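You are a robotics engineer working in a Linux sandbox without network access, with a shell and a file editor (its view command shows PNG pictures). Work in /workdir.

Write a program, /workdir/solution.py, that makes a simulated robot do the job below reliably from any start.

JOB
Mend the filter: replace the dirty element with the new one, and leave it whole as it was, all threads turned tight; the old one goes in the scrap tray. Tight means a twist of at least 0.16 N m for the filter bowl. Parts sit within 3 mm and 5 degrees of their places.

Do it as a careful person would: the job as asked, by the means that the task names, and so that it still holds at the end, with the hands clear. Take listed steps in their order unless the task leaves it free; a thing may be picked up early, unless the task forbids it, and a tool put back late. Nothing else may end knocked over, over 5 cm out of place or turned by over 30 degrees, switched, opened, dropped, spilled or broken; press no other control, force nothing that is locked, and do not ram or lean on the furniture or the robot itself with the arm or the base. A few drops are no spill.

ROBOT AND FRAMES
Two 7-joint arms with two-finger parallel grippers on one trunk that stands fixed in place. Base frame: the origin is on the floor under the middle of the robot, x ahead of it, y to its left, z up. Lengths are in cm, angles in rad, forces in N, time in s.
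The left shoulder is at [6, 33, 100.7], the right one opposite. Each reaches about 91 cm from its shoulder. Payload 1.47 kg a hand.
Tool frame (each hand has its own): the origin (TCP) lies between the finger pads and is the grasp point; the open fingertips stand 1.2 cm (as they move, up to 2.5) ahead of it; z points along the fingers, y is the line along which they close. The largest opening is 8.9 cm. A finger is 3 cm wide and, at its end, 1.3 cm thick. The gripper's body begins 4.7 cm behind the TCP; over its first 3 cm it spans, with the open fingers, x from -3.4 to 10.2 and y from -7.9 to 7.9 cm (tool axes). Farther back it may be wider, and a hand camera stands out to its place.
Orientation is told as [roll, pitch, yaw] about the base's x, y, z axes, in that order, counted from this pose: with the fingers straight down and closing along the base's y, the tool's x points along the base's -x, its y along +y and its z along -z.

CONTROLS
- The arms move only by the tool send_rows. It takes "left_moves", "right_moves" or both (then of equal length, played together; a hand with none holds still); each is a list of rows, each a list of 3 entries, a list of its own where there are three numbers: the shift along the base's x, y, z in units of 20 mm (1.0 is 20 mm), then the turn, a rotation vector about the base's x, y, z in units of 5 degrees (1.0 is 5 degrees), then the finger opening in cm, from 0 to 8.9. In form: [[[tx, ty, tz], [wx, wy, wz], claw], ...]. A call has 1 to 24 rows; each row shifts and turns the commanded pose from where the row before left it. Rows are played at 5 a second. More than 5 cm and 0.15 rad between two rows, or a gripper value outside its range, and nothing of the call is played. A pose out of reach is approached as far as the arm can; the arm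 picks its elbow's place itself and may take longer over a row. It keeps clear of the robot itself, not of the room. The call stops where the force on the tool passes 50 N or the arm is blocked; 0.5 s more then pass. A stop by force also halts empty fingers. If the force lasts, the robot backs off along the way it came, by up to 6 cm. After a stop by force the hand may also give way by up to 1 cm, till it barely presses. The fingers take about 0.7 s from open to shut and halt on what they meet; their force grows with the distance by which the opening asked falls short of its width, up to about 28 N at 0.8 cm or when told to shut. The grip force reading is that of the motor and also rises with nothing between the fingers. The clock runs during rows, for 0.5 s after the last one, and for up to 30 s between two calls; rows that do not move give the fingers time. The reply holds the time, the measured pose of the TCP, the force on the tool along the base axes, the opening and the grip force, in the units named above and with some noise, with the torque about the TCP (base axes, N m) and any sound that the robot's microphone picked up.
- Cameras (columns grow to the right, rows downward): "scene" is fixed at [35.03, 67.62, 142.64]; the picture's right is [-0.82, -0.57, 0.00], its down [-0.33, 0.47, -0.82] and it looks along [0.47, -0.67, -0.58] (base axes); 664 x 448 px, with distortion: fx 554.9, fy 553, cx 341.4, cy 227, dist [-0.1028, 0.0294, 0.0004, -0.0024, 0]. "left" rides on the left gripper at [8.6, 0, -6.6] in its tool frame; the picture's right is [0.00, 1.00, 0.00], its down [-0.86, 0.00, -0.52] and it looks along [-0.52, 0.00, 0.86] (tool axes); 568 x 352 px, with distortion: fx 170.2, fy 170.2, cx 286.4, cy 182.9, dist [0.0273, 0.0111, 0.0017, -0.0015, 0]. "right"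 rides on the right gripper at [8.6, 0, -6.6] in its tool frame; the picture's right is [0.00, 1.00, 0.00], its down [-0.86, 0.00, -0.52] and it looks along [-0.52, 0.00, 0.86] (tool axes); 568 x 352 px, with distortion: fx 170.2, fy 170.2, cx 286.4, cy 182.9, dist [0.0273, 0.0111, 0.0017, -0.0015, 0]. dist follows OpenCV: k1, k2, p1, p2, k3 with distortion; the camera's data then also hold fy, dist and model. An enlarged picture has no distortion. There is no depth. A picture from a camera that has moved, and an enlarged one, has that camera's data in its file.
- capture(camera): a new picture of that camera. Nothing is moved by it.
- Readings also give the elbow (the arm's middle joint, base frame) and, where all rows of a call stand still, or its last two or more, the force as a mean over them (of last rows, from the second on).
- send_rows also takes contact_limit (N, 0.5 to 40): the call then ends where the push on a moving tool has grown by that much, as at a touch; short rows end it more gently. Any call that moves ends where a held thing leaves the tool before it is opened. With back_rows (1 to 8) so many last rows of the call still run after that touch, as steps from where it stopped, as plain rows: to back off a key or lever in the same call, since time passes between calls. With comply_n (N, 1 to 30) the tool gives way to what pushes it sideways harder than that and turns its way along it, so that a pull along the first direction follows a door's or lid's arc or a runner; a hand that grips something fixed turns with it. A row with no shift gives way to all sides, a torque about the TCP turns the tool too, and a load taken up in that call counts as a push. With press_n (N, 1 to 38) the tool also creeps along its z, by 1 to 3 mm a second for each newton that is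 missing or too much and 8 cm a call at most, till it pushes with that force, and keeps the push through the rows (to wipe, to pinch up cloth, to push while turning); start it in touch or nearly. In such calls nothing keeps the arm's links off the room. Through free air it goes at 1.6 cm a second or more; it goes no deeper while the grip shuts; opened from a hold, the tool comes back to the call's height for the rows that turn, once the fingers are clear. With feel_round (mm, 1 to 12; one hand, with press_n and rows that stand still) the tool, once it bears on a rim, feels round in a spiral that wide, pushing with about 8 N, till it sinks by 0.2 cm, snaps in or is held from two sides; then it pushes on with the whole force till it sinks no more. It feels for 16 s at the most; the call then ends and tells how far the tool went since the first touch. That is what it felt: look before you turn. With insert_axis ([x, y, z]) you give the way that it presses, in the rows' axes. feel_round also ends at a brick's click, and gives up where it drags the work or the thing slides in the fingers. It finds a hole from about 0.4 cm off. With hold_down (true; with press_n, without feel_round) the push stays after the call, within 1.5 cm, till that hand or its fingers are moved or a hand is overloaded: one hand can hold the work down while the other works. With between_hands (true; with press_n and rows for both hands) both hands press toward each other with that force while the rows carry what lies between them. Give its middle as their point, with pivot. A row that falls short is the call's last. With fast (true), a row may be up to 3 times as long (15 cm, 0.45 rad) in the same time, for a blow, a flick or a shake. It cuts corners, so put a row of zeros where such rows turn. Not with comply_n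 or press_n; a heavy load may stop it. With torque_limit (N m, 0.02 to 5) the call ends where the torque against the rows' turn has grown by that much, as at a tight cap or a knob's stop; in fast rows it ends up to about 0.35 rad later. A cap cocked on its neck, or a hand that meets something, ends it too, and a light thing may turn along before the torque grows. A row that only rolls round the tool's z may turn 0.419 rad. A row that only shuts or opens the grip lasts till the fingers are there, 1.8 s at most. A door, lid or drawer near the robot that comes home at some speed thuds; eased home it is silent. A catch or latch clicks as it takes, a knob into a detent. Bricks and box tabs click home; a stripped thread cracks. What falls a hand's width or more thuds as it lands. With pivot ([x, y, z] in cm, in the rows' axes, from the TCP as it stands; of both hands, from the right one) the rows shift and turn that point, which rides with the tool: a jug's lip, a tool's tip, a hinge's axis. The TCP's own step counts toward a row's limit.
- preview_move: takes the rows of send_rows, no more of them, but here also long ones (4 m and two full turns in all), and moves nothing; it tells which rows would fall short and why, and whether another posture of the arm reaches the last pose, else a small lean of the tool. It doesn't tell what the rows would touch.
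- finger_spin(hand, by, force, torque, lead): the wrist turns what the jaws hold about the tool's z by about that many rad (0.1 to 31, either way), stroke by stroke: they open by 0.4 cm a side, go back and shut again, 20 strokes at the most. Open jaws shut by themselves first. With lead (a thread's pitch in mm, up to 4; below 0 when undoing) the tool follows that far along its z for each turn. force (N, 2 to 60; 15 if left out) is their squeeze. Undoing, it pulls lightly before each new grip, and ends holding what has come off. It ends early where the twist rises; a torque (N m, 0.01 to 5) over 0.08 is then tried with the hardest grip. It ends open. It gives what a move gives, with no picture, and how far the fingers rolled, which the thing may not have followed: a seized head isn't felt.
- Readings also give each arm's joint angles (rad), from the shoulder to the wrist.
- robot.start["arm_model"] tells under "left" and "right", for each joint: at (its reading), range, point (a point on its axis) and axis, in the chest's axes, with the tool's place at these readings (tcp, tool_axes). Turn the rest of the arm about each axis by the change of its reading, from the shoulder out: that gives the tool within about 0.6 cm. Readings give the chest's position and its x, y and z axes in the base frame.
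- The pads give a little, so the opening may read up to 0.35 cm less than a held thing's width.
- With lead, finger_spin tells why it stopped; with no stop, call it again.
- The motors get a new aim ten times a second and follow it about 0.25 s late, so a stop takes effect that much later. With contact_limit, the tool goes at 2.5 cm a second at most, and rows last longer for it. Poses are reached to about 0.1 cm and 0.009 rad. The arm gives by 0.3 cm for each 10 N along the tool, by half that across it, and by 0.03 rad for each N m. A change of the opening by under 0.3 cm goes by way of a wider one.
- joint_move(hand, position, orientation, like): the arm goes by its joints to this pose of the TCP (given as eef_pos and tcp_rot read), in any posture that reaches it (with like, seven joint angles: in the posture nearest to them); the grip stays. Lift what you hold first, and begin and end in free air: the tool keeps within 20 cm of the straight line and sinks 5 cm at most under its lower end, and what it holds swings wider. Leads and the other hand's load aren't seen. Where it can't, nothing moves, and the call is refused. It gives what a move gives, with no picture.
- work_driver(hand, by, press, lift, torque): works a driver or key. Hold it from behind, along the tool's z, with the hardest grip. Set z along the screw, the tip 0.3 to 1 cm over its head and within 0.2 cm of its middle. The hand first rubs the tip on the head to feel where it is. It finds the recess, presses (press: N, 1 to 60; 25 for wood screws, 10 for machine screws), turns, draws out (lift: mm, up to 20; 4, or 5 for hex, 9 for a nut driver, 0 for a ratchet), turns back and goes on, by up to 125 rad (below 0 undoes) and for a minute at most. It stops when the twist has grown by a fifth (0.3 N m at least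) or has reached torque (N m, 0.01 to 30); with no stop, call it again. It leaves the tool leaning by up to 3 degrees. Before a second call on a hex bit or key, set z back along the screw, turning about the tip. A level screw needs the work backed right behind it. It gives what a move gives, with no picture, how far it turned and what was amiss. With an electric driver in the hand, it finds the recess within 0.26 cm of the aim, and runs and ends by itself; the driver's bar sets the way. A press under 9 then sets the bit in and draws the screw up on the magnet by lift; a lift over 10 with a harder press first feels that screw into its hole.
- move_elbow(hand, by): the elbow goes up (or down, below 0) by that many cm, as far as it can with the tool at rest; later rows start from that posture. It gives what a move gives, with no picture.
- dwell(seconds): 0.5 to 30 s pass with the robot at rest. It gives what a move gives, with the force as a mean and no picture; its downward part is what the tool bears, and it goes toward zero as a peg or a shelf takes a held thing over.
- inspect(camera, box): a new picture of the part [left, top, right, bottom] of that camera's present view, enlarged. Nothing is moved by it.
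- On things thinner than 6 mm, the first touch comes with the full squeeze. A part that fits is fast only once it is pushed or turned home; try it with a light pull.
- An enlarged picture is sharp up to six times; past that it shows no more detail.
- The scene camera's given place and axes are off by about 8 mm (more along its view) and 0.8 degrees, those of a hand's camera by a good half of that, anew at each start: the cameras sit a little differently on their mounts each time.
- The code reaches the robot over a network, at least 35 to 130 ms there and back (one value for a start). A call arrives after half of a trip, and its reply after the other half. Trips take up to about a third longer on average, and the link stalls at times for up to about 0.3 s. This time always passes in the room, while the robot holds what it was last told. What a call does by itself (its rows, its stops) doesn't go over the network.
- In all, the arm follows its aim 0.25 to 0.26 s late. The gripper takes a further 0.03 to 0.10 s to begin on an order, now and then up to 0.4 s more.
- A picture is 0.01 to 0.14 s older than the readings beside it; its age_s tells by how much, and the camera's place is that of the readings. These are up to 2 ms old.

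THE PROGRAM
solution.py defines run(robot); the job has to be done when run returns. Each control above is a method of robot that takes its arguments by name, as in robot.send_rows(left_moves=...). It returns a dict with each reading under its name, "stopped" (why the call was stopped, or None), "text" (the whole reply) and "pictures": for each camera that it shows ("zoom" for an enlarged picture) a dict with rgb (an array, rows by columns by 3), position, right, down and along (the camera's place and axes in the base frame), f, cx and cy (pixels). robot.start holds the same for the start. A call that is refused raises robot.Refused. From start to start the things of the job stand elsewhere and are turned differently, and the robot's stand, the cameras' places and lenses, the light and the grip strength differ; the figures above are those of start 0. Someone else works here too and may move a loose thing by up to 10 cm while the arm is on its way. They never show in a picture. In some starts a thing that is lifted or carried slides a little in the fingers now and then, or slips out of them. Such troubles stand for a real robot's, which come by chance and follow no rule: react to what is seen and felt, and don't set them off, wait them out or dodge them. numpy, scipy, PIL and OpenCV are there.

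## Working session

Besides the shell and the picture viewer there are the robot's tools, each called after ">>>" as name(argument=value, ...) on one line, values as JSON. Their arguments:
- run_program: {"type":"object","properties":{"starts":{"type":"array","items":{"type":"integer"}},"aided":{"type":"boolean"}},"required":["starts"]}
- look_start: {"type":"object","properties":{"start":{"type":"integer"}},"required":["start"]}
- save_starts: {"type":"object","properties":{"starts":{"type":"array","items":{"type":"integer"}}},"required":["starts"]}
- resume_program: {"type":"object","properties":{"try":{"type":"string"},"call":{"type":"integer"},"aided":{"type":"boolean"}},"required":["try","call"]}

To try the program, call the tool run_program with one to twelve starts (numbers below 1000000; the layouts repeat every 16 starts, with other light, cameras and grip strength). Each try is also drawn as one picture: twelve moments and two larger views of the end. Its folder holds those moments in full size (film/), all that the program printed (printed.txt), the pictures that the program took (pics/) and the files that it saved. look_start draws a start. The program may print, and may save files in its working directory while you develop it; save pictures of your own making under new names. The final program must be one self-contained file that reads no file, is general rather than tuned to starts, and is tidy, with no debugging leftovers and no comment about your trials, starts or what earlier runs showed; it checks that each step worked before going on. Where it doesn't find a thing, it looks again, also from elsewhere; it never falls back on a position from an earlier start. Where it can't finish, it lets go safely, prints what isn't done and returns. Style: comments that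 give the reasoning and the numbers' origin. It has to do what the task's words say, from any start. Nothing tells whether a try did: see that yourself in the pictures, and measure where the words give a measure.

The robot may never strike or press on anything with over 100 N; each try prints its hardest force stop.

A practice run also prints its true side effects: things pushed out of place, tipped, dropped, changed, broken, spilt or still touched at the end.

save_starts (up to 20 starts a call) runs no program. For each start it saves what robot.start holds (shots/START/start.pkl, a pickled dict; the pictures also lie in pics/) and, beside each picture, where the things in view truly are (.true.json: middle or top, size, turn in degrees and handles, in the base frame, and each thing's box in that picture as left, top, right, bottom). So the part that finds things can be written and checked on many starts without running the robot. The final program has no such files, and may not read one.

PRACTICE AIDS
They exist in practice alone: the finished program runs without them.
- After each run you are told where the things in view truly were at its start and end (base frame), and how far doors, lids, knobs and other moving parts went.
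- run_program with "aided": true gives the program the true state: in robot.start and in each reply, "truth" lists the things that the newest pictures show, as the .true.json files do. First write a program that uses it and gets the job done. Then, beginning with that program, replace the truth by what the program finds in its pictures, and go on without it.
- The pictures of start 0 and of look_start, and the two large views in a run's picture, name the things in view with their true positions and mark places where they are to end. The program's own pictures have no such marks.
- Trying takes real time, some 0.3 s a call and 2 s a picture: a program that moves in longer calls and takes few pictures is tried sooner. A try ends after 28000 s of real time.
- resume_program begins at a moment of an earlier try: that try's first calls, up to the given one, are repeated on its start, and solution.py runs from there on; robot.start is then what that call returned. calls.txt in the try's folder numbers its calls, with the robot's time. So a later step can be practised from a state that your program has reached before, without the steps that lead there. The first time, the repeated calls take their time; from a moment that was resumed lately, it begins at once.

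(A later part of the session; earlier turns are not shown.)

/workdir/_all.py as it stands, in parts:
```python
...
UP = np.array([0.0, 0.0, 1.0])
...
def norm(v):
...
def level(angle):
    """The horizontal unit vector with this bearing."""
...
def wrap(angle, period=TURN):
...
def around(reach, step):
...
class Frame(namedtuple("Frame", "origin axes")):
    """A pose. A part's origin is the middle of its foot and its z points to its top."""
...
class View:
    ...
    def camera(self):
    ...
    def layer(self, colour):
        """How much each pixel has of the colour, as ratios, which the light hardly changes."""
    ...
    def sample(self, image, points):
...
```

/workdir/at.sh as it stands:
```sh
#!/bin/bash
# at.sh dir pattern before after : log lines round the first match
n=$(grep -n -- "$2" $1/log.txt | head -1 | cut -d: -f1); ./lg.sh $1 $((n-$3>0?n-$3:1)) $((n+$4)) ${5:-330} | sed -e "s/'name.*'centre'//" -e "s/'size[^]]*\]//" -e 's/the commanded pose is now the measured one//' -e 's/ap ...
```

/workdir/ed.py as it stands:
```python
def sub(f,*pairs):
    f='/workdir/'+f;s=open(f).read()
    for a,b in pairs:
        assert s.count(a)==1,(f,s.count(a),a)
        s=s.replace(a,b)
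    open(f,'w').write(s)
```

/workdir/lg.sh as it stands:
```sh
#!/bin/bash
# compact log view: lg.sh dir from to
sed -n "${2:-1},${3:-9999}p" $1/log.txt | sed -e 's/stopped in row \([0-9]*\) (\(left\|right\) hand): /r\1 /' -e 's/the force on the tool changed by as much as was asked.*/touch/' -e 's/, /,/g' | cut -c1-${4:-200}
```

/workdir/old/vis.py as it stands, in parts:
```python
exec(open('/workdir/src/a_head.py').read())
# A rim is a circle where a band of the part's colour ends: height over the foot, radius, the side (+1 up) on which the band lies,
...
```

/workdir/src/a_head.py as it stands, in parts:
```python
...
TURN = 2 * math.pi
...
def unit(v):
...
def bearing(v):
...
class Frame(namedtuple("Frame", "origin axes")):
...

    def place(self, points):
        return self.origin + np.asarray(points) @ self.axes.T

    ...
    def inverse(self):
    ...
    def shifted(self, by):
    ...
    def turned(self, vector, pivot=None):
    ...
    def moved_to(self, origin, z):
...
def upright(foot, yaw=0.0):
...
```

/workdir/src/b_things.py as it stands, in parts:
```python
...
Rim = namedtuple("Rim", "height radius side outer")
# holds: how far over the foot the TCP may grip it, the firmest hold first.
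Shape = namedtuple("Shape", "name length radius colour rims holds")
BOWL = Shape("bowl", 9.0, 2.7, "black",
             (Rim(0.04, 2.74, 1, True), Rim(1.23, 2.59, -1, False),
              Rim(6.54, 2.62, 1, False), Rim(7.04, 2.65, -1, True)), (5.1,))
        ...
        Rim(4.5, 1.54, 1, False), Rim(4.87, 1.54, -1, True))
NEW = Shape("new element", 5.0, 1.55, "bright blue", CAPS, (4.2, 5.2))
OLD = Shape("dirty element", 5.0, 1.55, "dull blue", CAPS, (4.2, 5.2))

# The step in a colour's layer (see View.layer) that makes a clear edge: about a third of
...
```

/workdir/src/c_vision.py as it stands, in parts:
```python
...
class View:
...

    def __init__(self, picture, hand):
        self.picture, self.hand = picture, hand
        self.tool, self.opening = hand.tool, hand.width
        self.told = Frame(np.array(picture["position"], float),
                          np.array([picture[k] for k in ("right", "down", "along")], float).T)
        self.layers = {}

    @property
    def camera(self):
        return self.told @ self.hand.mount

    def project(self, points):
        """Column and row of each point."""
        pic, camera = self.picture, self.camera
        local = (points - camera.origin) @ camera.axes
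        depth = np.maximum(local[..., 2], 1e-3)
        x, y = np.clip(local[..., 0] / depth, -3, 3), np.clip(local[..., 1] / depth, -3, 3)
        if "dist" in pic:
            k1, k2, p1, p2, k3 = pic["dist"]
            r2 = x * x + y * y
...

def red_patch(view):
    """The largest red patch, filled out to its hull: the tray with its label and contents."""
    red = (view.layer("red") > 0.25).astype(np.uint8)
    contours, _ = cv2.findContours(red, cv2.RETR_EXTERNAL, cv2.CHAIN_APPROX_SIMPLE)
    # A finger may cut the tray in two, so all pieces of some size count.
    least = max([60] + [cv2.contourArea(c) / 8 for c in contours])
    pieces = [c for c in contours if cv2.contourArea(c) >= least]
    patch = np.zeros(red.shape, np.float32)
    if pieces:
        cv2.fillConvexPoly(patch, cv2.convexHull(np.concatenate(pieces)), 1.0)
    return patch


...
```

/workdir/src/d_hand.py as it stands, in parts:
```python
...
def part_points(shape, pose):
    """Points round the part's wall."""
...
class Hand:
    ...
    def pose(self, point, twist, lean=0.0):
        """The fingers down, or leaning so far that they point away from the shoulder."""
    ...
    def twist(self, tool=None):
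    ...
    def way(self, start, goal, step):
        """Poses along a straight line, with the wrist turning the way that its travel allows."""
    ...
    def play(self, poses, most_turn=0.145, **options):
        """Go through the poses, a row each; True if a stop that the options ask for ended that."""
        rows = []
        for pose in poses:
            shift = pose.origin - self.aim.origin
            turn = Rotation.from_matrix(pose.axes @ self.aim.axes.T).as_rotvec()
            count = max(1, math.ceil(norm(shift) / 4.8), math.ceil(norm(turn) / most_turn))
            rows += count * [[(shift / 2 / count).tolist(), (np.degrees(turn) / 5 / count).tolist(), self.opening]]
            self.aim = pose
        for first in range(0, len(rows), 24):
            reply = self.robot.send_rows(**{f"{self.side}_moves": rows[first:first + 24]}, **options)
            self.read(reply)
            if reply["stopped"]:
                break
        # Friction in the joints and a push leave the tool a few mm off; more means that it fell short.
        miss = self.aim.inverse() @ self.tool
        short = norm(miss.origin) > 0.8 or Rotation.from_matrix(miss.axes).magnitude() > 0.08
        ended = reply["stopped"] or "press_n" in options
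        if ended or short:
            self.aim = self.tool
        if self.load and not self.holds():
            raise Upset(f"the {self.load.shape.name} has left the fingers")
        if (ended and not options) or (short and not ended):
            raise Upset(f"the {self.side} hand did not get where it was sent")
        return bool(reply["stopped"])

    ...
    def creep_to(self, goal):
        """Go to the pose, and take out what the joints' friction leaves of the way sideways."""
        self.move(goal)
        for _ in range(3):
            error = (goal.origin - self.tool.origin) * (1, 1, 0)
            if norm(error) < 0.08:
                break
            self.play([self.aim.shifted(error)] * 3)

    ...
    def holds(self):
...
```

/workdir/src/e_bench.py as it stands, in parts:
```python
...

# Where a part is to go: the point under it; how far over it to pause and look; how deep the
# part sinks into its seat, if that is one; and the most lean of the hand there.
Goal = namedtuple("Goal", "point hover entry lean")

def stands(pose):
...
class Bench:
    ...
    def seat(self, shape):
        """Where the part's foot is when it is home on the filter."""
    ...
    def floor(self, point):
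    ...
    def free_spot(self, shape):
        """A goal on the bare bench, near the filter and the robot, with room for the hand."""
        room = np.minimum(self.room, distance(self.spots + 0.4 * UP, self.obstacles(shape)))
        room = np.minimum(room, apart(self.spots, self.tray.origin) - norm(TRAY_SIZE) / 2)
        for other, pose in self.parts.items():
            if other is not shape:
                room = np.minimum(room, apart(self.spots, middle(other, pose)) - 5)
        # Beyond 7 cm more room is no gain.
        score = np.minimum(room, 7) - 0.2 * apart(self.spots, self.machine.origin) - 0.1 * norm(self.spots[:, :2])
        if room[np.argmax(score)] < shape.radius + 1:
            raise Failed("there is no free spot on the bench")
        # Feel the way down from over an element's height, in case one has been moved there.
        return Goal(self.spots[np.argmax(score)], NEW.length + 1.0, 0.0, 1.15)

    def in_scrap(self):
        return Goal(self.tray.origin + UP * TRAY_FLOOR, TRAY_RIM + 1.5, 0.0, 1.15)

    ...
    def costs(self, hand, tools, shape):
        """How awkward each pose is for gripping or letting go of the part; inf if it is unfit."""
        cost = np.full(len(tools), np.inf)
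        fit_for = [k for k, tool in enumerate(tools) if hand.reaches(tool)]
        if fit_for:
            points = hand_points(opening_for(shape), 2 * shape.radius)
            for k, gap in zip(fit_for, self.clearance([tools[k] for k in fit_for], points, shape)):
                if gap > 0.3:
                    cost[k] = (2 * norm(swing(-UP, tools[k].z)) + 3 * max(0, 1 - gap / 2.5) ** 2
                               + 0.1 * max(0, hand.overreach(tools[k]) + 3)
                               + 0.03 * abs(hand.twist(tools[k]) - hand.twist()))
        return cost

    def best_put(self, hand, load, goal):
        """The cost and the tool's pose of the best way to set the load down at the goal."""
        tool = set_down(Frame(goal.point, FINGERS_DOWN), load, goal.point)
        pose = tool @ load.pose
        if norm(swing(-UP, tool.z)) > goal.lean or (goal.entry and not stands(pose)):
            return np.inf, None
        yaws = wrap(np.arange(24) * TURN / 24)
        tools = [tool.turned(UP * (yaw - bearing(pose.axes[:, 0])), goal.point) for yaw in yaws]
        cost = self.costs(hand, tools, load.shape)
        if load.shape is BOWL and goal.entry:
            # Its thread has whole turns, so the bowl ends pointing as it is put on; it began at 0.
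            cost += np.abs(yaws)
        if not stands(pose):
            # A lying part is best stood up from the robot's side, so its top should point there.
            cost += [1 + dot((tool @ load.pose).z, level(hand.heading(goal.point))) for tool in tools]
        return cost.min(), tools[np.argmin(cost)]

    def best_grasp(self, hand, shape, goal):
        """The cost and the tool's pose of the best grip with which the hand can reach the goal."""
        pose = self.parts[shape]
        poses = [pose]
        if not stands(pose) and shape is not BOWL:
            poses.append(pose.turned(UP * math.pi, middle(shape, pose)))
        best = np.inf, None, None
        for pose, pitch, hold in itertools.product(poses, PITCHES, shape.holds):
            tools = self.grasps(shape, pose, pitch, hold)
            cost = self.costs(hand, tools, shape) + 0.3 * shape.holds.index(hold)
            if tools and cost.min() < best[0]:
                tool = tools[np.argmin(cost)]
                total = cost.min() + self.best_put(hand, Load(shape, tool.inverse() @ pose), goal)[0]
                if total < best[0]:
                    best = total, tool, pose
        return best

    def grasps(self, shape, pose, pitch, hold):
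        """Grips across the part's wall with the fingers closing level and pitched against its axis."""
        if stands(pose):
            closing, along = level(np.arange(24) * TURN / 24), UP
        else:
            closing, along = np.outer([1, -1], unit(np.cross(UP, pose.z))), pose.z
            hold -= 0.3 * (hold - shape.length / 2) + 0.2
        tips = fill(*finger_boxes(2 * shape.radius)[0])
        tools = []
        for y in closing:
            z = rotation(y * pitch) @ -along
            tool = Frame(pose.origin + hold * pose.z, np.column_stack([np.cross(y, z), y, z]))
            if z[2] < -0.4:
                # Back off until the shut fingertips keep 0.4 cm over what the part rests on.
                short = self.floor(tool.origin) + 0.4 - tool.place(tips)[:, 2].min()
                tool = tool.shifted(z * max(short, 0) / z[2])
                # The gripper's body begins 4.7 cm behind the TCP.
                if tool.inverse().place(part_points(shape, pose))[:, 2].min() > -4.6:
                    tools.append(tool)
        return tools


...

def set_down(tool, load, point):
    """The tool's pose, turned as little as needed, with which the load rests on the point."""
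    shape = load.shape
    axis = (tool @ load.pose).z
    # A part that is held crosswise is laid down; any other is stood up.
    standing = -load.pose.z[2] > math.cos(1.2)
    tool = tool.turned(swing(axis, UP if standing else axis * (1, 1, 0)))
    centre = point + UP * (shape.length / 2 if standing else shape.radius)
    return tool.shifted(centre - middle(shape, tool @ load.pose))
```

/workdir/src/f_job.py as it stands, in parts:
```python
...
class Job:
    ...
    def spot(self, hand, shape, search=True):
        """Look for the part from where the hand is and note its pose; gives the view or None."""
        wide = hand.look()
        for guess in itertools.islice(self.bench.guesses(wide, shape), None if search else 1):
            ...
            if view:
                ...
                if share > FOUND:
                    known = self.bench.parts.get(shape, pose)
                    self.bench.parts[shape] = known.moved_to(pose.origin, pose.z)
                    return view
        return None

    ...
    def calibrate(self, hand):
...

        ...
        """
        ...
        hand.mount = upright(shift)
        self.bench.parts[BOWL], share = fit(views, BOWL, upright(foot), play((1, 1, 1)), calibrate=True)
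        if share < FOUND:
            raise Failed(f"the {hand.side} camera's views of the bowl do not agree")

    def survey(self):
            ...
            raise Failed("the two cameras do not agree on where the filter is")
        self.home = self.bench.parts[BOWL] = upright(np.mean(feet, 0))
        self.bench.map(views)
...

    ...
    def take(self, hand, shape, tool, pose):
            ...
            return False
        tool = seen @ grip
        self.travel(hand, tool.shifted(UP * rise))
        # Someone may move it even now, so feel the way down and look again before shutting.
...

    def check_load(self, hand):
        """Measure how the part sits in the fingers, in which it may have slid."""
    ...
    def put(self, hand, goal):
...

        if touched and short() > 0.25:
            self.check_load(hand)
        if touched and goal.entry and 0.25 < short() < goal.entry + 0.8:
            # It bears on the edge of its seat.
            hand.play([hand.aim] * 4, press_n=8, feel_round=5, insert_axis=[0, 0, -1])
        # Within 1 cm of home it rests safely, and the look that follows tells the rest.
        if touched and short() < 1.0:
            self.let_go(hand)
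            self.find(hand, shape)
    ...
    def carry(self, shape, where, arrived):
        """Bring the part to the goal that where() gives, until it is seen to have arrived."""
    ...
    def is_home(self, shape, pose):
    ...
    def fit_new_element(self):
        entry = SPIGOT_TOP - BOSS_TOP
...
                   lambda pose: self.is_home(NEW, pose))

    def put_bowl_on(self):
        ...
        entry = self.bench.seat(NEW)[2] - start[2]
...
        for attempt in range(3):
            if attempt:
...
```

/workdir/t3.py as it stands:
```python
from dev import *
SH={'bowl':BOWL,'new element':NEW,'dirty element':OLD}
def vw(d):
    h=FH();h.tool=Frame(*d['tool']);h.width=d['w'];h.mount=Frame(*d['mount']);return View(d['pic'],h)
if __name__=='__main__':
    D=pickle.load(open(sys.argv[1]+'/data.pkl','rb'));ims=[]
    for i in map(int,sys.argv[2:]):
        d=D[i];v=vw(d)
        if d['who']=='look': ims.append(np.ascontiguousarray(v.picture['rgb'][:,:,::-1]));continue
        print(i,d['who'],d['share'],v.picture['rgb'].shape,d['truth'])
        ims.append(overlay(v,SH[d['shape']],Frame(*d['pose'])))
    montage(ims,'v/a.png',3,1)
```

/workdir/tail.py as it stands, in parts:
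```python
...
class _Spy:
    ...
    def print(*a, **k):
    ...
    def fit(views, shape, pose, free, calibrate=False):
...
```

```bash
cd /workdir && ./at.sh runs/018_start37 "fit the new" 0 58 215 | sed -e 's/q \[[^]]*\]//' | grep -v "creep_to\|set_fingers" ; grep -n TWIST runs/018_start37/log.txt | sed -e "s/{.*'yaw'//" | cut -c1-80 | tr '\n' ';' | cut -c1-2500
```

```text
PRINT done: fit the new element
164 249.3 l take/travel/move 4 [56.51,3.93,88.22] [0.002,0.004,-1.576] F [-0.1,-0.1,-0.8] Tz 0.01 w 5.32   
165 250.3 l take/travel/move 1 [56.62,3.92,86.16] [0.0,0.004,-1.576] F [-0.8,0.8,-0.7] Tz 0.0 w 5.32   
   FIT 49 spot bowl left share 0.90 [56.52,3.88,78.71] tilt 0.0 err [-0.18,-0.02,0.21] (0,-15.0) 
170 253.9 l take/travel/move 1 [56.61,3.93,86.23] [0.0,0.004,-1.576] F [-0.8,-0.4,-0.6] Tz 0.01 w 7.58   
171 254.7 l take/travel/move 1 [56.55,4.01,86.23] [0.0,0.004,-1.576] F [1.4,-0.7,0.7] Tz 0.04 w 7.58   
172 258.1 l carry/take/probe 14 [56.56,4.11,79.18] [-0.002,0.004,-1.576] F [0.2,-1.0,0.7] Tz 0.0 w 7.58   
   FIT 51 spot bowl left share 0.77 [56.54,3.77,78.58] tilt 0.0 err [-0.16,-0.13,0.08] (0,-15.0) 
177 262.8 l carry/take/probe 4 [56.57,4.04,81.15] [0.0,0.004,-1.576] F [0.1,-0.4,-0.5] Tz -0.02 w 5.12   
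178 264.5 l put/travel/move 5 [56.37,4.08,91.54] [0.0,0.005,-1.576] F [0.5,0.1,-0.7] Tz 0.01 w 5.12   
179 266.6 l put/travel/move 7 [68.76,4.39,91.72] [0.003,0.007,-2.368] F [-0.6,-0.1,-0.3] Tz 0.0 w 5.16   
   FIT 53 check_load bowl left share 0.66 [68.64,4.35,90.36] tilt 0.2 err [0.04,0.05,0.46] (0,-57.0) 
      INHAND true [-0.22,-0.01,1.8] was [-0.32,-0.0,0.65] tool tilt 0.4
183 268.8 l carry/put/move 1 [68.59,4.24,92.28] [0.002,0.007,-2.367] F [0.0,-0.3,-0.6] Tz 0.0 w 5.16   
184 271.8 l carry/put/probe 12 [68.63,4.18,86.58] [0.003,0.007,-2.367] F [-0.6,0.3,-0.7] Tz 0.03 w 5.16   
186 275.0 l carry/put/probe 11 [68.64,4.14,85.5] [0.003,0.007,-2.367] F [-0.6,0.7,-0.3] Tz 0.05 w 5.16  STOP r7 touch
   FIT 55 check_load bowl left share 0.73 [68.51,4.03,84.01] tilt 0.2 err [0.01,0.03,0.41] (0,-57.0) 
      INHAND true [-0.22,-0.0,1.9] was [-0.15,-0.02,1.34] tool tilt 0.5
190 293.6 l put_bowl_on/carry/put 4 [68.64,4.14,85.46] [0.005,0.014,-2.341] F [-5.3,3.1,6.2] Tz -0.03 w 5.16   >> the left tool went since the first touch: [0.01,0.0,-0.04]
192 296.6 l put/let_go/move 2 [68.81,4.21,90.92] [-0.004,0.016,-2.341] F [0.3,0.3,0.7] Tz -0.01 w 7.62   
   FIT 57 spot bowl left share 0.81 [68.32,3.88,83.47] tilt 1.1 err [-0.18,-0.12,-0.13] (0,-56.0) 
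196 300.7 l grip_bowl/travel/move 10 [68.56,4.2,90.98] [-0.006,0.002,-1.071] F [0.5,0.6,0.7] Tz -0.03 w 7.62   
197 301.5 l grip_bowl/travel/move 1 [68.55,4.12,90.46] [-0.006,0.002,-1.075] F [-0.2,0.2,0.5] Tz -0.03 w 7.62   
199 306.1 l wind/grip_bowl/probe 14 [68.61,4.02,83.47] [-0.006,0.0,-1.075] F [0.0,0.5,0.3] Tz 0.0 w 7.62   
202 313.2 l screw_on/wind/roll 18 [68.44,3.99,83.3] [-0.007,-0.002,0.202] F [3.0,-2.3,-1.3] Tz 0.05 w 5.13   
204 318.1 l wind/grip_bowl/roll 14 [68.35,4.03,83.32] [-0.01,0.0,-1.074] F [0.6,-1.0,0.4] Tz -0.04 w 6.65   
208 326.1 l screw_on/wind/roll 18 [68.46,4.0,83.19] [-0.005,-0.002,0.206] F [-0.4,0.4,2.8] Tz 0.03 w 5.12   
210 331.0 l wind/grip_bowl/roll 14 [68.45,3.94,83.31] [-0.005,-0.002,-1.077] F [2.9,-1.0,3.4] Tz -0.05 w 6.57   
215 339.9 l screw_on/wind/roll 18 [68.52,4.01,83.17] [-0.003,-0.002,0.215] F [0.5,-3.4,6.6] Tz -0.01 w 5.16   
217 346.0 l wind/grip_bowl/roll 14 [68.54,4.03,83.28] [-0.005,-0.005,-1.073] F [-1.8,-1.8,4.5] Tz 0.02 w 6.55   
223 354.9 l screw_on/wind/roll 12 [68.55,3.87,83.27] [-0.004,0.01,2.06] F [4.2,-7.1,4.1] Tz -0.03 w 5.18   
   TWIST -0.015 {: [68.5,4.0,83.4],,'yaw': -157.0,'tilt': 0,'foot_top_z': [78.9,87.9]}
228 360.3 l screw_on/wind/roll 1 [68.5,3.91,83.29] [-0.006,0.005,1.812] F [7.9,0.2,2.2] Tz 0.01 w 5.18   
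   TWIST -0.010 {: [68.5,4.0,83.4],,'yaw': -172.0,'tilt': 0,'foot_top_z': [78.9,87.9]}
233 365.5 l screw_on/wind/roll 1 [68.49,3.98,83.29] [-0.005,0.0,1.56] F [6.2,2.6,6.6] Tz 0.06 w 5.18   
   TWIST 0.007 {: [68.5,4.0,83.3],,'yaw': 172.0,'tilt': 0,'foot_top_z': [78.8,87.9]}
238 370.7 l screw_on/wind/roll 1 [68.49,4.02,83.28] [-0.003,0.002,1.312] F [3.6,-7.3,5.7] Tz 0.0 w 5.18   
176:   TWIST -0.015 : -157.0, 'tilt': 0, 'foot_top_z': [78.9, 87.9]};178:   TWIST -0.010 : -172.0, 'tilt': 0, 'foot_top_z': [78.9, 87.9]};180:   TWIST 0.007 : 172.0, 'tilt': 0, 'foot_top_z': [78.8, 87.9]};182:   TWIST 0.033 : 158.0, 'tilt': 0, 'foot_top_z': [78.8, 87.8]};184:   TWIST 0.005 : 144.0, 'tilt': 0, 'foot_top_z': [78.8, 87.8]};186:   TWIST -0.028 : 130.0, 'tilt': 0, 'foot_top_z': [78.8, 87.8]};188:   TWIST -0.007 : 116.0, 'tilt': 0, 'foot_top_z': [78.8, 87.8]};190:   TWIST 0.040 : 103.0, 'tilt': 0, 'foot_top_z': [78.8, 87.8]};199:   TWIST -0.005 : -5.0, 'tilt': 0, 'foot_top_z': [78.9, 88.0]};201:   TWIST -0.035 : -20.0, 'tilt': 0, 'foot_top_z': [78.9, 87.9]};203:   TWIST 0.022 : -34.0, 'tilt': 0, 'foot_top_z': [78.9, 87.9]};205:   TWIST 0.010 : -49.0, 'tilt': 0, 'foot_top_z': [78.9, 87.9]};207:   TWIST 0.022 : -62.0, 'tilt': 0, 'foot_top_z': [78.9, 87.9]};209:   TWIST 0.000 : -76.0, 'tilt': 0, 'foot_top_z': [78.9, 87.9]};211:   TWIST 0.012 : -89.0, 'tilt': 0, 'foot_top_z': [78.9, 87.9]};213:   TWIST 0.010 : -101.0, 'tilt': 0, 'foot_top_z': [78.9, 87.9]};215:   TWIST -0.008 : -115.0, 'tilt': 0, 'foot_top_z': [78.9, 87.9]};217:   TWIST 0.038 : -131.0, 'tilt': 0, 'foot_top_z': [78.9, 87.9]};219:   TWIST -0.015 : -146.0, 'tilt': 0, 'foot_top_z': [78.9, 87.9]};221:   TWIST -0.003 : -162.0, 'tilt': 0, 'foot_top_z': [78.9, 87.9]};223:   TWIST -0.025 : -179.0, 'tilt': 0, 'foot_top_z': [78.8, 87.9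]};225:   TWIST -0.035 : 166.0, 'tilt': 0, 'foot_top_z': [78.8, 87.8]};227:   TWIST -0.013 : 151.0, 'tilt': 0, 'foot_top_z': [78.8, 87.8]};229:   TWIST 0.035 : 137.0, 'tilt': 0, 'foot_top_z': [78.8, 87.8]};231:   TWIST 0.003 : 123.0, 'tilt': 0, 'foot_top_z': [78.8, 87.8]};233:   TWIST 0.035 : 108.0, 'tilt': 0, 'foot_top_z': [78.8, 87.8]};235:   TWIST 0.040 : 94.0, 'tilt': 0, 'foot_top_z': [78.8, 87.8]};244:   TWIST 0.012 : -30.0, 'tilt': 0, 'foot_top_z': [78.9, 87.9]};246:   TWIST 0.020 : -45.0, 'tilt': 0, 'foot_top_z': [78.9, 87.9]};248:   TWIST 0.010 : -59.0, 'tilt': 0, 'foot_top_z': [78.9, 87.9]};250:   TWIST 0.018 : -73.0, 'tilt': 0, 'foot_top_z': [78.9, 87.9]};252:   TWIST -0.003 : -87.0, 'tilt': 0, 'foot_top_z': [78.9, 87.9]};254:   TWIST 0.020 : -102.0, 'tilt': 0, 'foot_top_z': [78.9, 87.9]};256:   TWIST -0.013 : -116.0, 'tilt': 0, 'foot_top_z': [78.9, 87.9]};258:   TWIST 0.040 : -130.0, 'tilt': 0, 'foot_top_z': [78.9, 87.9]};260:   TWIST 0.035 : -145.0, 'tilt': 0, 'foot_top_z': [78.9, 87.9]};262:   TWIST 0.030 : -159.0, 'tilt': 0, 'foot_top_z': [78.9, 87.
```

```bash
cd /workdir && ./at.sh runs/018_start35 "left the fingers" 9 8 215 | sed -e 's/q \[[^]]*\]//'; echo; ./at.sh runs/018_start39 "left the fingers" 4 14 215| sed -e 's/q \[[^]]*\]//'; echo;  ./at.sh runs/018_start40 "left the fingers" 4 52 215| sed -e 's/q \[[^]]*\]//' | grep -v "creep_to\|set_fingers"
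```

```text
85 138.5 l unscrew/wind/roll 17 [68.53,9.07,84.39] [0.001,-0.003,-1.356] F [-1.0,1.0,-0.4] Tz -0.02 w 5.17   
86 140.0 l take_bowl_off/unscrew/probe 5 [68.67,9.02,85.82] [0.001,-0.003,-1.356] F [0.6,0.4,-0.6] Tz 0.01 w 5.17   
87 141.8 l put/travel/move 3 [68.46,9.02,91.84] [0.002,-0.003,-1.354] F [0.5,-0.3,-0.6] Tz 0.0 w 5.17   
88 143.5 l put/travel/move 6 [56.44,8.03,92.0] [0.002,0.0,-1.637] F [0.5,0.5,-1.3] Tz -0.01 w 5.17   
89 144.7 l put/travel/move 3 [56.65,8.12,85.34] [0.0,-0.002,-1.635] F [0.3,-0.1,0.0] Tz 0.0 w 5.17   
   FIT 25 check_load bowl left share 0.86 [56.77,8.15,83.58] tilt 0.3 err [0.17,0.05,0.18] (0,-60.0) 
      INHAND true [0.02,-0.04,1.99] was [-0.03,0.0,0.67] tool tilt 0.1
93 146.6 l carry/put/move 1 [56.42,7.98,86.56] [0.002,-0.002,-1.635] F [-0.5,0.2,-1.0] Tz 0.03 w 5.17   
94 148.7 l carry/put/probe 10 [56.45,7.95,83.95] [0.0,-0.004,-1.635] F [-2.3,1.2,4.7] Tz -0.02 w 1.4  STOP r8 touch
PRINT the bowl has left the fingers
95 150.5 l persist/recover/set_fingers 3 [56.44,7.96,83.95] [0.0,-0.004,-1.635] F [-0.6,0.0,0.6] Tz -0.03 w 2.44   
96 154.2 l persist/recover/probe 8 [56.37,8.07,91.67] [0.002,-0.004,-1.635] F [-0.7,-0.4,1.3] Tz -0.01 w 2.44   
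97 155.8 l persist/recover/set_fingers 3 [56.36,8.1,91.68] [0.007,0.0,-1.635] F [-0.3,-0.5,-0.4] Tz 0.02 w 8.88   
   FIT 27 spot bowl left share 0.92 [56.54,8.01,78.67] tilt 0.0 err [0.14,0.01,0.17] (0,-94.0) 
PRINT done: take the bowl off
101 163.0 l park/travel/move 4 [56.15,8.06,105.37] [0.007,0.0,-1.635] F [0.3,0.4,-0.1] Tz -0.01 w 8.88   
102 165.9 l park/travel/move 8 [41.88,32.67,105.25] [0.007,0.009,-1.203] F [-0.2,0.1,0.1] Tz -0.02 w 8.88   
103 173.1 l travel/park/unfold 0 [41.99,33.03,105.69] [-0.002,-0.002,0.4] F [0.0,0.1,-0.7] Tz 0.0 w 8.88   

150 230.8 l take/grip/set_fingers 3 [65.05,32.08,79.37] [-0.004,0.0,0.526] F [-0.2,0.8,0.2] Tz 0.0 w 3.0   
151 232.2 l carry/take/probe 4 [65.14,32.21,81.27] [-0.002,0.0,0.526] F [0.4,0.5,-0.8] Tz 0.0 w 3.0   
152 233.7 l put/travel/move 3 [65.01,32.46,88.2] [-0.004,0.0,0.526] F [-0.6,0.8,0.0] Tz 0.0 w 3.0   
153 236.5 l put/travel/move 12 [67.74,8.53,88.6] [-0.009,0.005,0.077] F [0.3,-0.6,-0.2] Tz -0.03 w 0.0  STOP r12 the held thing left the tool;  
PRINT the new element has left the fingers
154 237.9 l persist/recover/set_fingers 3 [67.87,8.77,88.65] [-0.005,0.002,0.073] F [-0.2,-0.3,0.3] Tz 0.01 w 0.99   
155 241.7 l persist/recover/probe 8 [67.8,8.8,96.67] [-0.005,0.002,0.073] F [-0.1,-0.9,-0.6] Tz -0.05 w 0.99   
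156 243.4 l persist/recover/set_fingers 3 [67.81,8.79,96.69] [-0.005,0.002,0.073] F [0.0,0.4,-0.1] Tz 0.0 w 8.83   
   FIT 43 spot new element left share 0.06 [69.3,7.65,76.57] tilt 0.0 err [5.1,-10.05,0.07] (0,67.0) 
   FIT 44 spot new element left share 0.94 [64.1,17.68,76.7] tilt 0.0 err [-0.1,-0.02,0.2] (0,67.0) 
161 252.0 l take/travel/move 3 [64.05,17.99,96.77] [-0.002,-0.005,0.258] F [0.0,0.0,-0.6] Tz 0.0 w 8.83   
162 254.1 l take/travel/move 4 [63.96,18.15,82.85] [-0.002,-0.005,0.258] F [0.6,-0.4,0.4] Tz 0.0 w 8.83   
163 255.7 l carry/take/set_fingers 3 [63.96,18.16,82.84] [-0.002,-0.005,0.258] F [-0.2,-0.3,0.0] Tz 0.0 w 5.35   
   FIT 46 spot new element left share 0.94 [64.1,17.76,76.65] tilt 0.0 err [-0.1,0.06,0.15] (0,67.0) 
167 257.7 l take/travel/move 1 [63.96,18.17,82.84] [-0.002,-0.005,0.258] F [-0.4,0.5,0.3] Tz -0.02 w 5.35   
168 258.6 l take/travel/move 1 [64.06,18.06,82.85] [-0.002,-0.005,0.258] F [0.0,0.1,0.6] Tz 0.0 w 5.35   
169 260.6 l carry/take/probe 7 [64.1,17.94,79.45] [-0.002,-0.005,0.26] F [-0.1,0.9,0.2] Tz 0.01 w 5.35   
   FIT 48 spot new element left share 0.97 [64.12,17.8,76.65] tilt 0.0 err [-0.08,0.1,0.15] (0,67.0) 
173 263.4 l take/grip/set_fingers 3 [64.09,17.91,79.46] [-0.002,-0.005,0.258] F [0.7,0.1,0.4] Tz 0.0 w 3.04   

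193 293.2 l carry/take/probe 4 [59.37,19.87,81.33] [-0.004,-0.002,2.875] F [0.5,0.0,-1.0] Tz 0.01 w 3.08   
194 294.6 l put/travel/move 3 [59.24,19.93,88.22] [-0.004,-0.003,2.875] F [-0.4,-0.1,-0.5] Tz -0.03 w 3.08   
195 296.7 l put/travel/move 6 [68.49,8.92,88.4] [-0.005,0.0,3.133] F [-0.6,0.4,0.2] Tz -0.01 w 0.0  STOP r6 the held thing left the tool;  >> hear
PRINT the new element has left the fingers
197 301.9 l persist/recover/probe 8 [68.45,8.93,96.4] [-0.005,0.0,3.133] F [-0.2,0.5,-0.4] Tz 0.0 w 0.97   
   FIT 56 spot new element left share 0.04 [68.7,9.01,81.89] tilt 0.1 err [5.5,-11.09,6.29] (90,4.0) 
   FIT 57 spot new element left share 0.14 [64.18,-21.2,76.39] tilt 0.0 err [0.98,-41.3,0.79] (90,4.0) 
   FIT 58 spot new element left share 0.09 [52.71,30.59,76.69] tilt 0.0 err [-10.49,10.49,1.09] (90,4.0) 
   FIT 59 spot new element left share 0.02 [68.54,9.16,81.41] tilt 0.0 err [5.34,-10.94,5.81] (90,4.0) 
   FIT 60 spot new element left share 0.78 [63.2,20.39,75.33] tilt 90.0 err [-0.0,0.29,-0.27] (90,4.0) 
206 314.5 l take/travel/move 21 [62.91,24.24,96.37] [0.005,1.119,1.63] F [-0.8,-0.3,0.2] Tz -0.01 w 8.85   
207 316.6 l take/travel/move 4 [63.26,24.69,80.7] [0.005,1.119,1.63] F [-0.6,0.3,0.6] Tz -0.01 w 8.85   
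   FIT 62 spot new element left share 1.00 [63.26,20.33,75.65] tilt 90.0 err [0.06,0.23,0.05] (90,4.0) 
212 321.4 l take/travel/move 1 [63.19,24.46,80.98] [0.005,1.119,1.632] F [0.4,-0.7,0.3] Tz -0.02 w 5.36   
213 322.1 l take/travel/move 1 [63.21,24.46,80.99] [0.003,1.119,1.639] F [-0.7,0.6,-0.1] Tz 0.01 w 5.36   
214 324.4 l carry/take/probe 8 [63.1,24.36,77.09] [0.005,1.119,1.639] F [-0.4,-0.3,-0.6] Tz -0.05 w 5.36   
   FIT 64 spot new element left share 1.00 [63.25,20.33,75.65] tilt 90.0 err [0.05,0.23,0.05] (90,4.0) 
220 331.3 l carry/take/probe 8 [63.07,24.4,80.9] [0.005,1.119,1.639] F [0.6,0.6,-0.1] Tz -0.01 w 5.29   
221 333.0 l take/travel/move 1 [63.07,23.73,80.84] [0.005,1.119,1.639] F [-0.1,0.5,0.3] Tz -0.02 w 5.29   
   FIT 66 spot new element left share 1.00 [63.18,19.37,75.63] tilt 90.0 err [0.08,0.27,0.13] (90,-22.0) 
226 338.7 l take/travel/move 7 [64.46,22.62,80.95] [-0.002,1.112,1.185] F [0.2,0.3,0.0] Tz 0.01 w 5.29   
227 339.5 l take/travel/move 1 [64.53,22.63,80.92] [0.002,1.113,1.187] F [0.2,-0.3,-0.5] Tz 0.01 w 5.29   
   FIT 68 spot new element left share 0.98 [63.23,19.37,75.6] tilt 90.0 err [0.13,0.27,0.1] (90,-22.0) 
232 343.1 l take/travel/move 1 [64.53,22.63,80.92] [0.002,1.113,1.188] F [0.1,-0.1,0.4] Tz -0.04 w 5.29   
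233 343.8 l take/travel/move 1 [64.52,22.62,80.81] [0.002,1.113,1.188] F [0.2,0.6,-0.3] Tz 0.01 w 5.29   
234 346.2 l carry/take/probe 9 [64.55,22.57,76.72] [0.002,1.113,1.187] F [0.3,-0.2,-0.3] Tz 0.03 w 5.29   
   FIT 70 spot new element left share 1.00 [63.19,19.4,75.61] tilt 90.0 err [0.09,0.3,0.11] (90,-22.0) 
239 350.8 l carry/take/probe 4 [64.57,22.56,78.74] [0.002,1.112,1.188] F [-0.6,0.3,-0.1] Tz -0.03 w 2.99   
240 352.6 l put/travel/move 5 [64.78,22.36,89.01] [0.003,1.121,1.185] F [-0.4,0.9,-0.7] Tz -0.01 w 2.99   
241 355.9 l put/travel/move 13 [67.97,8.18,89.12] [0.0,-0.463,0.848] F [0.4,-0.6,-0.5] Tz 0.01 w 2.99   
   FIT 72 check_load new element left share 0.96 [68.75,9.19,85.48] tilt 0.2 err [-0.05,0.09,0.08] (1,-56.0) 
      INHAND true [0.56,-0.02,3.87] was [0.51,-0.0,3.58] tool tilt 26.4
245 358.0 l carry/put/move 1 [67.89,8.03,89.34] [0.0,-0.461,0.848] F [0.1,0.0,0.3] Tz -0.01 w 2.99   
246 359.0 l carry/put/probe 2 [67.89,7.93,88.5] [0.002,-0.461,0.848] F [0.0,0.7,-1.0] Tz 0.02 w 2.99   
249 364.7 l carry/put/probe 16 [67.65,7.96,85.75] [0.002,-0.461,0.848] F [-0.3,0.6,0.6] Tz -0.01 w 2.99  STOP r14 touch
251 367.8 l put/let_go/move 1 [67.61,7.73,88.43] [0.0,-0.461,0.848] F [-0.2,-1.3,0.4] Tz -0.02 w 5.32   
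   FIT 74 spot new element left share 0.89 [68.51,9.09,82.06] tilt 0.5 err [0.01,0.19,0.06] (0,-56.0) 
PRINT done: fit the new element
255 373.5 l take/travel/move 4 [56.72,8.02,88.59] [0.0,-0.001,0.785] F [0.6,0.0,-0.3] Tz -0.01 w 5.32   
256 374.3 l take/travel/move 1 [56.84,8.04,86.18] [-0.002,-0.001,0.785] F [0.0,-0.1,0.4] Tz 0.01 w 5.32   
   FIT 76 spot bowl left share 0.88 [56.6,8.01,78.62] tilt 0.0 err [-0.0,0.11,0.12] (0,-58.0) 
261 377.8 l take/travel/move 1 [56.7,8.02,86.13] [0.0,-0.001,0.785] F [0.8,-0.3,0.5] Tz 0.01 w 7.66   
262 378.5 l take/travel/move 1 [56.7,8.03,86.12] [0.0,-0.001,0.785] F [0.7,0.3,-0.8] Tz 0.05 w 7.66   
263 381.9 l carry/take/probe 14 [56.72,7.92,79.11] [0.0,-0.001,0.785] F [0.3,1.1,-0.2] Tz 0.02 w 7.66   
```

```bash
cd /workdir && ./lg.sh runs/018_start40 1 999 170 | grep -A6 "^214 " | sed -e 's/q \[[^]]*\]//'; cat > t5.py <<'E'
from t3 import *
def fin_bearing(view,pose,H=8.6,L=1.6,W=1.3,mode=0):
    angles=np.radians(np.arange(0,180.,1))
    along,across=level(angles)[:,None,None],level(angles+math.pi/2)[:,None,None]
    pts=pose.origin+UP*H+around(L,0.1)[:,None]*along+around(W,0.05)[:,None,None]*across
    s=view.sample(view.layer('black'),pts)
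    g=np.diff(s,axis=1)
    if mode==0: sc=(g.mean(2)**2).sum(1)
    elif mode==1: sc=np.abs(np.median(g,2)).sum(1)
    elif mode==2: sc=(np.median(g,2)**2).sum(1)
    else: sc=(np.tanh(g/.03).mean(2)**2).sum(1)
    sc=np.nan_to_num(sc)
    return angles[np.argmax(sc)],sc.max()/max(np.median(sc),1e-9)
V=[]
for f in sorted(glob.glob('runs/01[78]*')):
    for i,d in enumerate(pickle.load(open(f+'/data.pkl','rb'))):
        if d['who']=='spot' and d['shape']=='bowl' and d['share']>.5 and d['truth']:
            v=vw(d);p=Frame(*d['pose']);e=v.camera.origin-(p.origin+UP*9)
            V.append((f,i,v,p,d['truth']['yaw'],np.degrees(math.atan2(norm(e[:2]),e[2])),norm(e),d['w']))
print(len(V))
for H,L,W in((8.6,1.6,1.3),(8.9,1.8,1.0),(8.0,1.6,1.6)):
  for mode in range(4):
    R=np.array([(*(lambda a,q:(np.degrees(wrap(a-np.radians(y),math.pi)),q))(*fin_bearing(v,p,H,L,W,mode)),inc,dist) for f,i,v,p,y,inc,dist,w in V])
    print(H,L,W,mode,[(lo,int(m.sum()),np.percentile(np.abs(R[m,0]),[50,90,100]).round(0).tolist()) for lo in(0,20,35,50,65) for m in [(R[:,2]>=lo)&(R[:,2]<{0:20,20:35,35:50,50:65,65:99}[lo])] if m.any()])
E
python3 t5.py
```

```text
214 324.4 l carry/take/probe 8 [63.1,24.36,77.09] [0.005,1.119,1.639] F [-0.4,-0.3,-0.6] Tz -0.05 w 5.36   
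   FIT 64 spot new element left share 1.00 [63.25,20.33,75.65] tilt 90.0 err [0.05,0.23,0.05] (90,4.0) 
218 327.6 l take/grip/set_fingers 3 [63.09,24.35,77.13] [0.005,1.119,1.639] F [0.8,-0.4,0.4] Tz -0.02 w 0.01   
219 329.1 l carry/take/set_fingers 3 [63.09,24.35,77.13] [0.005,1.119,1.639] F [0.6,-0.2,1.0] Tz -0.01 w 5.29   
220 331.3 l carry/take/probe 8 [63.07,24.4,80.9] [0.005,1.119,1.639] F [0.6,0.6,-0.1] Tz -0.01 w 5.29   
221 333.0 l take/travel/move 1 [63.07,23.73,80.84] [0.005,1.119,1.639] F [-0.1,0.5,0.3] Tz -0.02 w 5.29   
222 334.2 l carry/take/set_fingers 3 [63.06,23.74,80.79] [0.005,1.119,1.639] F [-0.5,0.5,0.5] Tz -0.01 w 5.29   
253
8.6 1.6 1.3 0 [(0, 37, [0.0, 0.0, 1.0]), (20, 21, [0.0, 1.0, 1.0]), (35, 141, [0.0, 1.0, 1.0]), (65, 54, [1.0, 46.0, 72.0])]
8.6 1.6 1.3 1 [(0, 37, [0.0, 1.0, 1.0]), (20, 21, [0.0, 1.0, 1.0]), (35, 141, [0.0, 1.0, 2.0]), (65, 54, [1.0, 46.0, 73.0])]
8.6 1.6 1.3 2 [(0, 37, [0.0, 0.0, 1.0]), (20, 21, [0.0, 0.0, 1.0]), (35, 141, [0.0, 1.0, 1.0]), (65, 54, [1.0, 46.0, 72.0])]
8.6 1.6 1.3 3 [(0, 37, [0.0, 0.0, 1.0]), (20, 21, [0.0, 1.0, 1.0]), (35, 141, [0.0, 1.0, 2.0]), (65, 54, [1.0, 48.0, 73.0])]
8.9 1.8 1.0 0 [(0, 37, [0.0, 0.0, 1.0]), (20, 21, [0.0, 1.0, 1.0]), (35, 141, [0.0, 1.0, 1.0]), (65, 54, [1.0, 53.0, 82.0])]
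8.9 1.8 1.0 1 [(0, 37, [0.0, 1.0, 1.0]), (20, 21, [0.0, 1.0, 1.0]), (35, 141, [0.0, 1.0, 1.0]), (65, 54, [1.0, 56.0, 81.0])]
8.9 1.8 1.0 2 [(0, 37, [0.0, 1.0, 1.0]), (20, 21, [0.0, 0.0, 1.0]), (35, 141, [0.0, 1.0, 1.0]), (65, 54, [1.0, 56.0, 81.0])]
8.9 1.8 1.0 3 [(0, 37, [0.0, 0.0, 1.0]), (20, 21, [0.0, 1.0, 1.0]), (35, 141, [0.0, 1.0, 2.0]), (65, 54, [1.0, 56.0, 82.0])]
8.0 1.6 1.6 0 [(0, 37, [0.0, 0.0, 1.0]), (20, 21, [0.0, 1.0, 1.0]), (35, 141, [0.0, 1.0, 1.0]), (65, 54, [0.0, 21.0, 71.0])]
8.0 1.6 1.6 1 [(0, 37, [0.0, 1.0, 1.0]), (20, 21, [0.0, 1.0, 1.0]), (35, 141, [0.0, 1.0, 1.0]), (65, 54, [1.0, 2.0, 61.0])]
8.0 1.6 1.6 2 [(0, 37, [0.0, 1.0, 1.0]), (20, 21, [0.0, 0.0, 1.0]), (35, 141, [0.0, 1.0, 1.0]), (65, 54, [1.0, 2.0, 61.0])]
8.0 1.6 1.6 3 [(0, 37, [0.0, 0.0, 1.0]), (20, 21, [0.0, 1.0, 1.0]), (35, 141, [0.0, 1.0, 1.0]), (65, 54, [0.0, 2.0, 60.0])]
```

```bash
cd /workdir && python3 - <<'E'
from ed import sub
sub('src/b_things.py',
('''# holds: how far over the foot the TCP may grip it, the firmest hold first.''','''# holds: how far over the foot the TCP may grip it.'''),
('CAPS, (4.2, 5.2))\nOLD','CAPS, (3.3, 4.2, 5.2))\nOLD'),('CAPS, (4.2, 5.2))\n\n','CAPS, (3.3, 4.2, 5.2))\n\n'))
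sub('src/c_vision.py',
('''def red_patch(view):''','''def turned_to_fin(view, pose):
    """The standing bowl's pose, turned the shorter way so that its x runs along the fin on its top.

    From above, the fin's long edges are the strongest straight lines on the cap.
    """
    top = pose.origin + UP * (BOWL.length - 0.4)
    if unit(view.camera.origin - top)[2] < 0.6:
        return pose
    angles = np.radians(np.arange(0, 180, 0.5))[:, None, None]
    points = top + around(1.6, 0.1)[:, None] * level(angles) + around(1.3, 0.05)[:, None, None] * level(angles + TURN / 4)
    steps = np.diff(view.sample(view.layer("black"), points).mean(2), axis=1)
    along = angles.ravel()[np.argmax(np.nan_to_num(steps ** 2).sum(1))]
    return pose.turned(UP * wrap(along - pose.yaw, math.pi))


def red_patch(view):'''))
sub('src/a_head.py',('''    def place(self''','''    @property
    def yaw(self):
        return bearing(self.axes[:, 0])

    def place(self'''))
sub('src/d_hand.py',
('''        # Friction in the joints and a push leave the tool a few mm off; more means that it fell short.
        miss = self.aim.inverse() @ self.tool
        short = norm(miss.origin) > 0.8 or Rotation.from_matrix(miss.axes).magnitude() > 0.08
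        ended = reply["stopped"] or "press_n" in options
        if ended or short:
            self.aim = self.tool
''','''        miss = self.aim.inverse() @ self.tool
        short = norm(miss.origin) > 1.5 or Rotation.from_matrix(miss.axes).magnitude() > 0.08
        ended = reply["stopped"] or "press_n" in options
        # Friction in the joints leaves the tool up to 0.3 cm off; more means that the aim has changed.
        if ended or short or norm(miss.origin) > 0.5:
            self.aim = self.tool
'''),
('''take out what the joints' friction leaves of the way sideways."""''','''take out what the joints' friction leaves of the way."""'''),
('''            error = (goal.origin - self.tool.origin) * (1, 1, 0)
            if norm(error) < 0.08:
''','''            error = goal.origin - self.tool.origin
            if norm(error * (1, 1, 0.4)) < 0.1:
'''))
sub('src/e_bench.py',
('''# Where a part is to go: the point under it; how far over it to pause and look; how deep the
# part sinks into its seat, if that is one; and the most lean of the hand there.
Goal = namedtuple("Goal", "point hover entry lean")''','''# Where a part is to go: the point under it; from how high to feel the way down; how far short of
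# the point it may touch and yet rest safely; the most lean of the hand; how deep the part sinks
# into its seat, if that is one; and its yaw, if that matters. A part that seems up to 2.5 cm
# short has slid in the fingers, as anything that could lie under it is over 3 cm high.
Goal = namedtuple("Goal", "point hover slack lean entry yaw", defaults=(2.5, 1.15, 0.0, None))'''),
('NEW.length + 1.0, 0.0, 1.15)','NEW.length + 1.0)'),('TRAY_RIM + 1.5, 0.0, 1.15)','TRAY_RIM + 1.5)'),
('''            for k, gap in zip(fit_for''','''            # The bowl has to be turned to its yaw, so leave the wrist travel both ways.
            liked = math.pi if shape is BOWL else hand.twist()
            for k, gap in zip(fit_for'''),
('1 - gap / 2.5) ** 2','1 - gap / 1.8) ** 2'),
('hand.twist(tools[k]) - hand.twist()))','hand.twist(tools[k]) - liked))'),
('''        tools = [tool.turned(UP * (yaw - bearing(pose.axes[:, 0])), goal.point) for yaw in yaws]
        cost = self.costs(hand, tools, load.shape)
        if load.shape is BOWL and goal.entry:
            # Its thread has whole turns, so the bowl ends pointing as it is put on; it began at 0.
            cost += np.abs(yaws)
''','''        tools = [tool.turned(UP * ((goal.yaw or 0) + yaw - pose.yaw), goal.point) for yaw in yaws]
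        cost = self.costs(hand, tools, load.shape)
        if goal.yaw is not None:
            # Half a turn round, the bowl's fin lies just the same.
            cost += 3 * np.abs(wrap(yaws, math.pi)) + 0.3 * np.abs(yaws)
'''),
('''            cost = self.costs(hand, tools, shape) + 0.3 * shape.holds.index(hold)
            if tools and cost.min() < best[0]:
''','''            if not tools:
                continue
            # A deep hold leaves the part room to slide.
            cost = self.costs(hand, tools, shape) + 0.6 * max(0, 4 - between_pads(tools[0], shape, pose))
            if cost.min() < best[0]:
'''),
('''            hold -= 0.3 * (hold - shape.length / 2) + 0.2
''',''),
('''                # Back off until the shut fingertips keep 0.4 cm over what the part rests on.
                short = self.floor(tool.origin) + 0.4 - tool.place(tips)[:, 2].min()
                tool = tool.shifted(z * max(short, 0) / z[2])
                # The gripper's body begins 4.7 cm behind the TCP.
                if tool.inverse().place(part_points(shape, pose))[:, 2].min() > -4.6:
                    tools.append(tool)
''','''                # Rise until the shut fingertips keep 0.4 cm over what the part rests on.
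                short = self.floor(tool.origin) + 0.4 - tool.place(tips)[:, 2].min()
                tool = tool.shifted(UP * max(short, 0))
                # The gripper's body begins 4.7 cm behind the TCP.
                rear = tool.inverse().place(part_points(shape, pose))[:, 2].min()
                if rear > -4.6 and between_pads(tool, shape, pose) > 1.8:
                    tools.append(tool)
'''),
('''def set_down(tool''','''def between_pads(tool, shape, pose):
    """How much of the part's length the pads would hold; they are 3 cm wide and about 4 long."""
    x, _, z = tool.inverse().place(pose.origin + np.arange(0.05, shape.length, 0.1)[:, None] * pose.z).T
    return 0.1 * np.sum((np.abs(x) < 1.5) & (z > -1.8) & (z < 2.3))


def set_down(tool'''))
sub('src/f_job.py',
('''                    known = self.bench.parts.get(shape, pose)
                    self.bench.parts[shape] = known.moved_to(pose.origin, pose.z)
                    return view
''','''                    pose = self.bench.parts.get(shape, pose).moved_to(pose.origin, pose.z)
                    self.bench.parts[shape] = turned_to_fin(view, pose) if shape is BOWL and stands(pose) else pose
                    return view
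'''),
('''        self.bench.parts[BOWL], share = fit(views, BOWL, upright(foot), play((1, 1, 1)), calibrate=True)
''','''        pose = upright(foot, self.bench.parts[BOWL].yaw)
        self.bench.parts[BOWL], share = fit(views, BOWL, pose, play((1, 1, 1)), calibrate=True)
'''),
('upright(np.mean(feet, 0))','upright(np.mean(feet, 0), self.bench.parts[BOWL].yaw)'),
('''        if touched and short() > 0.25:
            self.check_load(hand)
        if touched and goal.entry and 0.25 < short() < goal.entry + 0.8:
            # It bears on the edge of its seat.
            hand.play([hand.aim] * 4, press_n=8, feel_round=5, insert_axis=[0, 0, -1])
        # Within 1 cm of home it rests safely, and the look that follows tells the rest.
        if touched and short() < 1.0:
''','''        if touched and short() > goal.slack:
            self.check_load(hand)
        if touched and goal.slack < short() < goal.entry + 0.8:
            # It bears on the edge of its seat.
            hand.play([hand.aim] * 4, press_n=8, feel_round=5, insert_axis=[0, 0, -1])
        if touched and short() < goal.slack:
'''),
('''        self.carry(NEW, lambda: Goal(self.bench.seat(NEW), entry + 2.0, entry, 0.65),
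                   lambda pose: self.is_home(NEW, pose))''','''        goal = Goal(self.bench.seat(NEW), entry + 2.5, slack=entry / 2, lean=0.65, entry=entry)
        self.carry(NEW, lambda: goal, lambda pose: self.is_home(NEW, pose))'''),
('''        goal = Goal(start, entry + NEW.length + 2.0, entry, 0.65)
''','''        # The thread takes wherever it is begun, and the bowl is tight 0.04 rad short of whole
        # turns from there; so it is put on pointing nearly as it was found.
        goal = Goal(start, entry + NEW.length + 2.5, lean=0.65, entry=entry, yaw=self.home.yaw - 0.04)
'''),
('''        tool = seen @ grip
''','''        tool = pose.moved_to(seen.origin, seen.z) @ grip
'''))
E
./build.sh tail.py
```

```text
1418 solution.py
```

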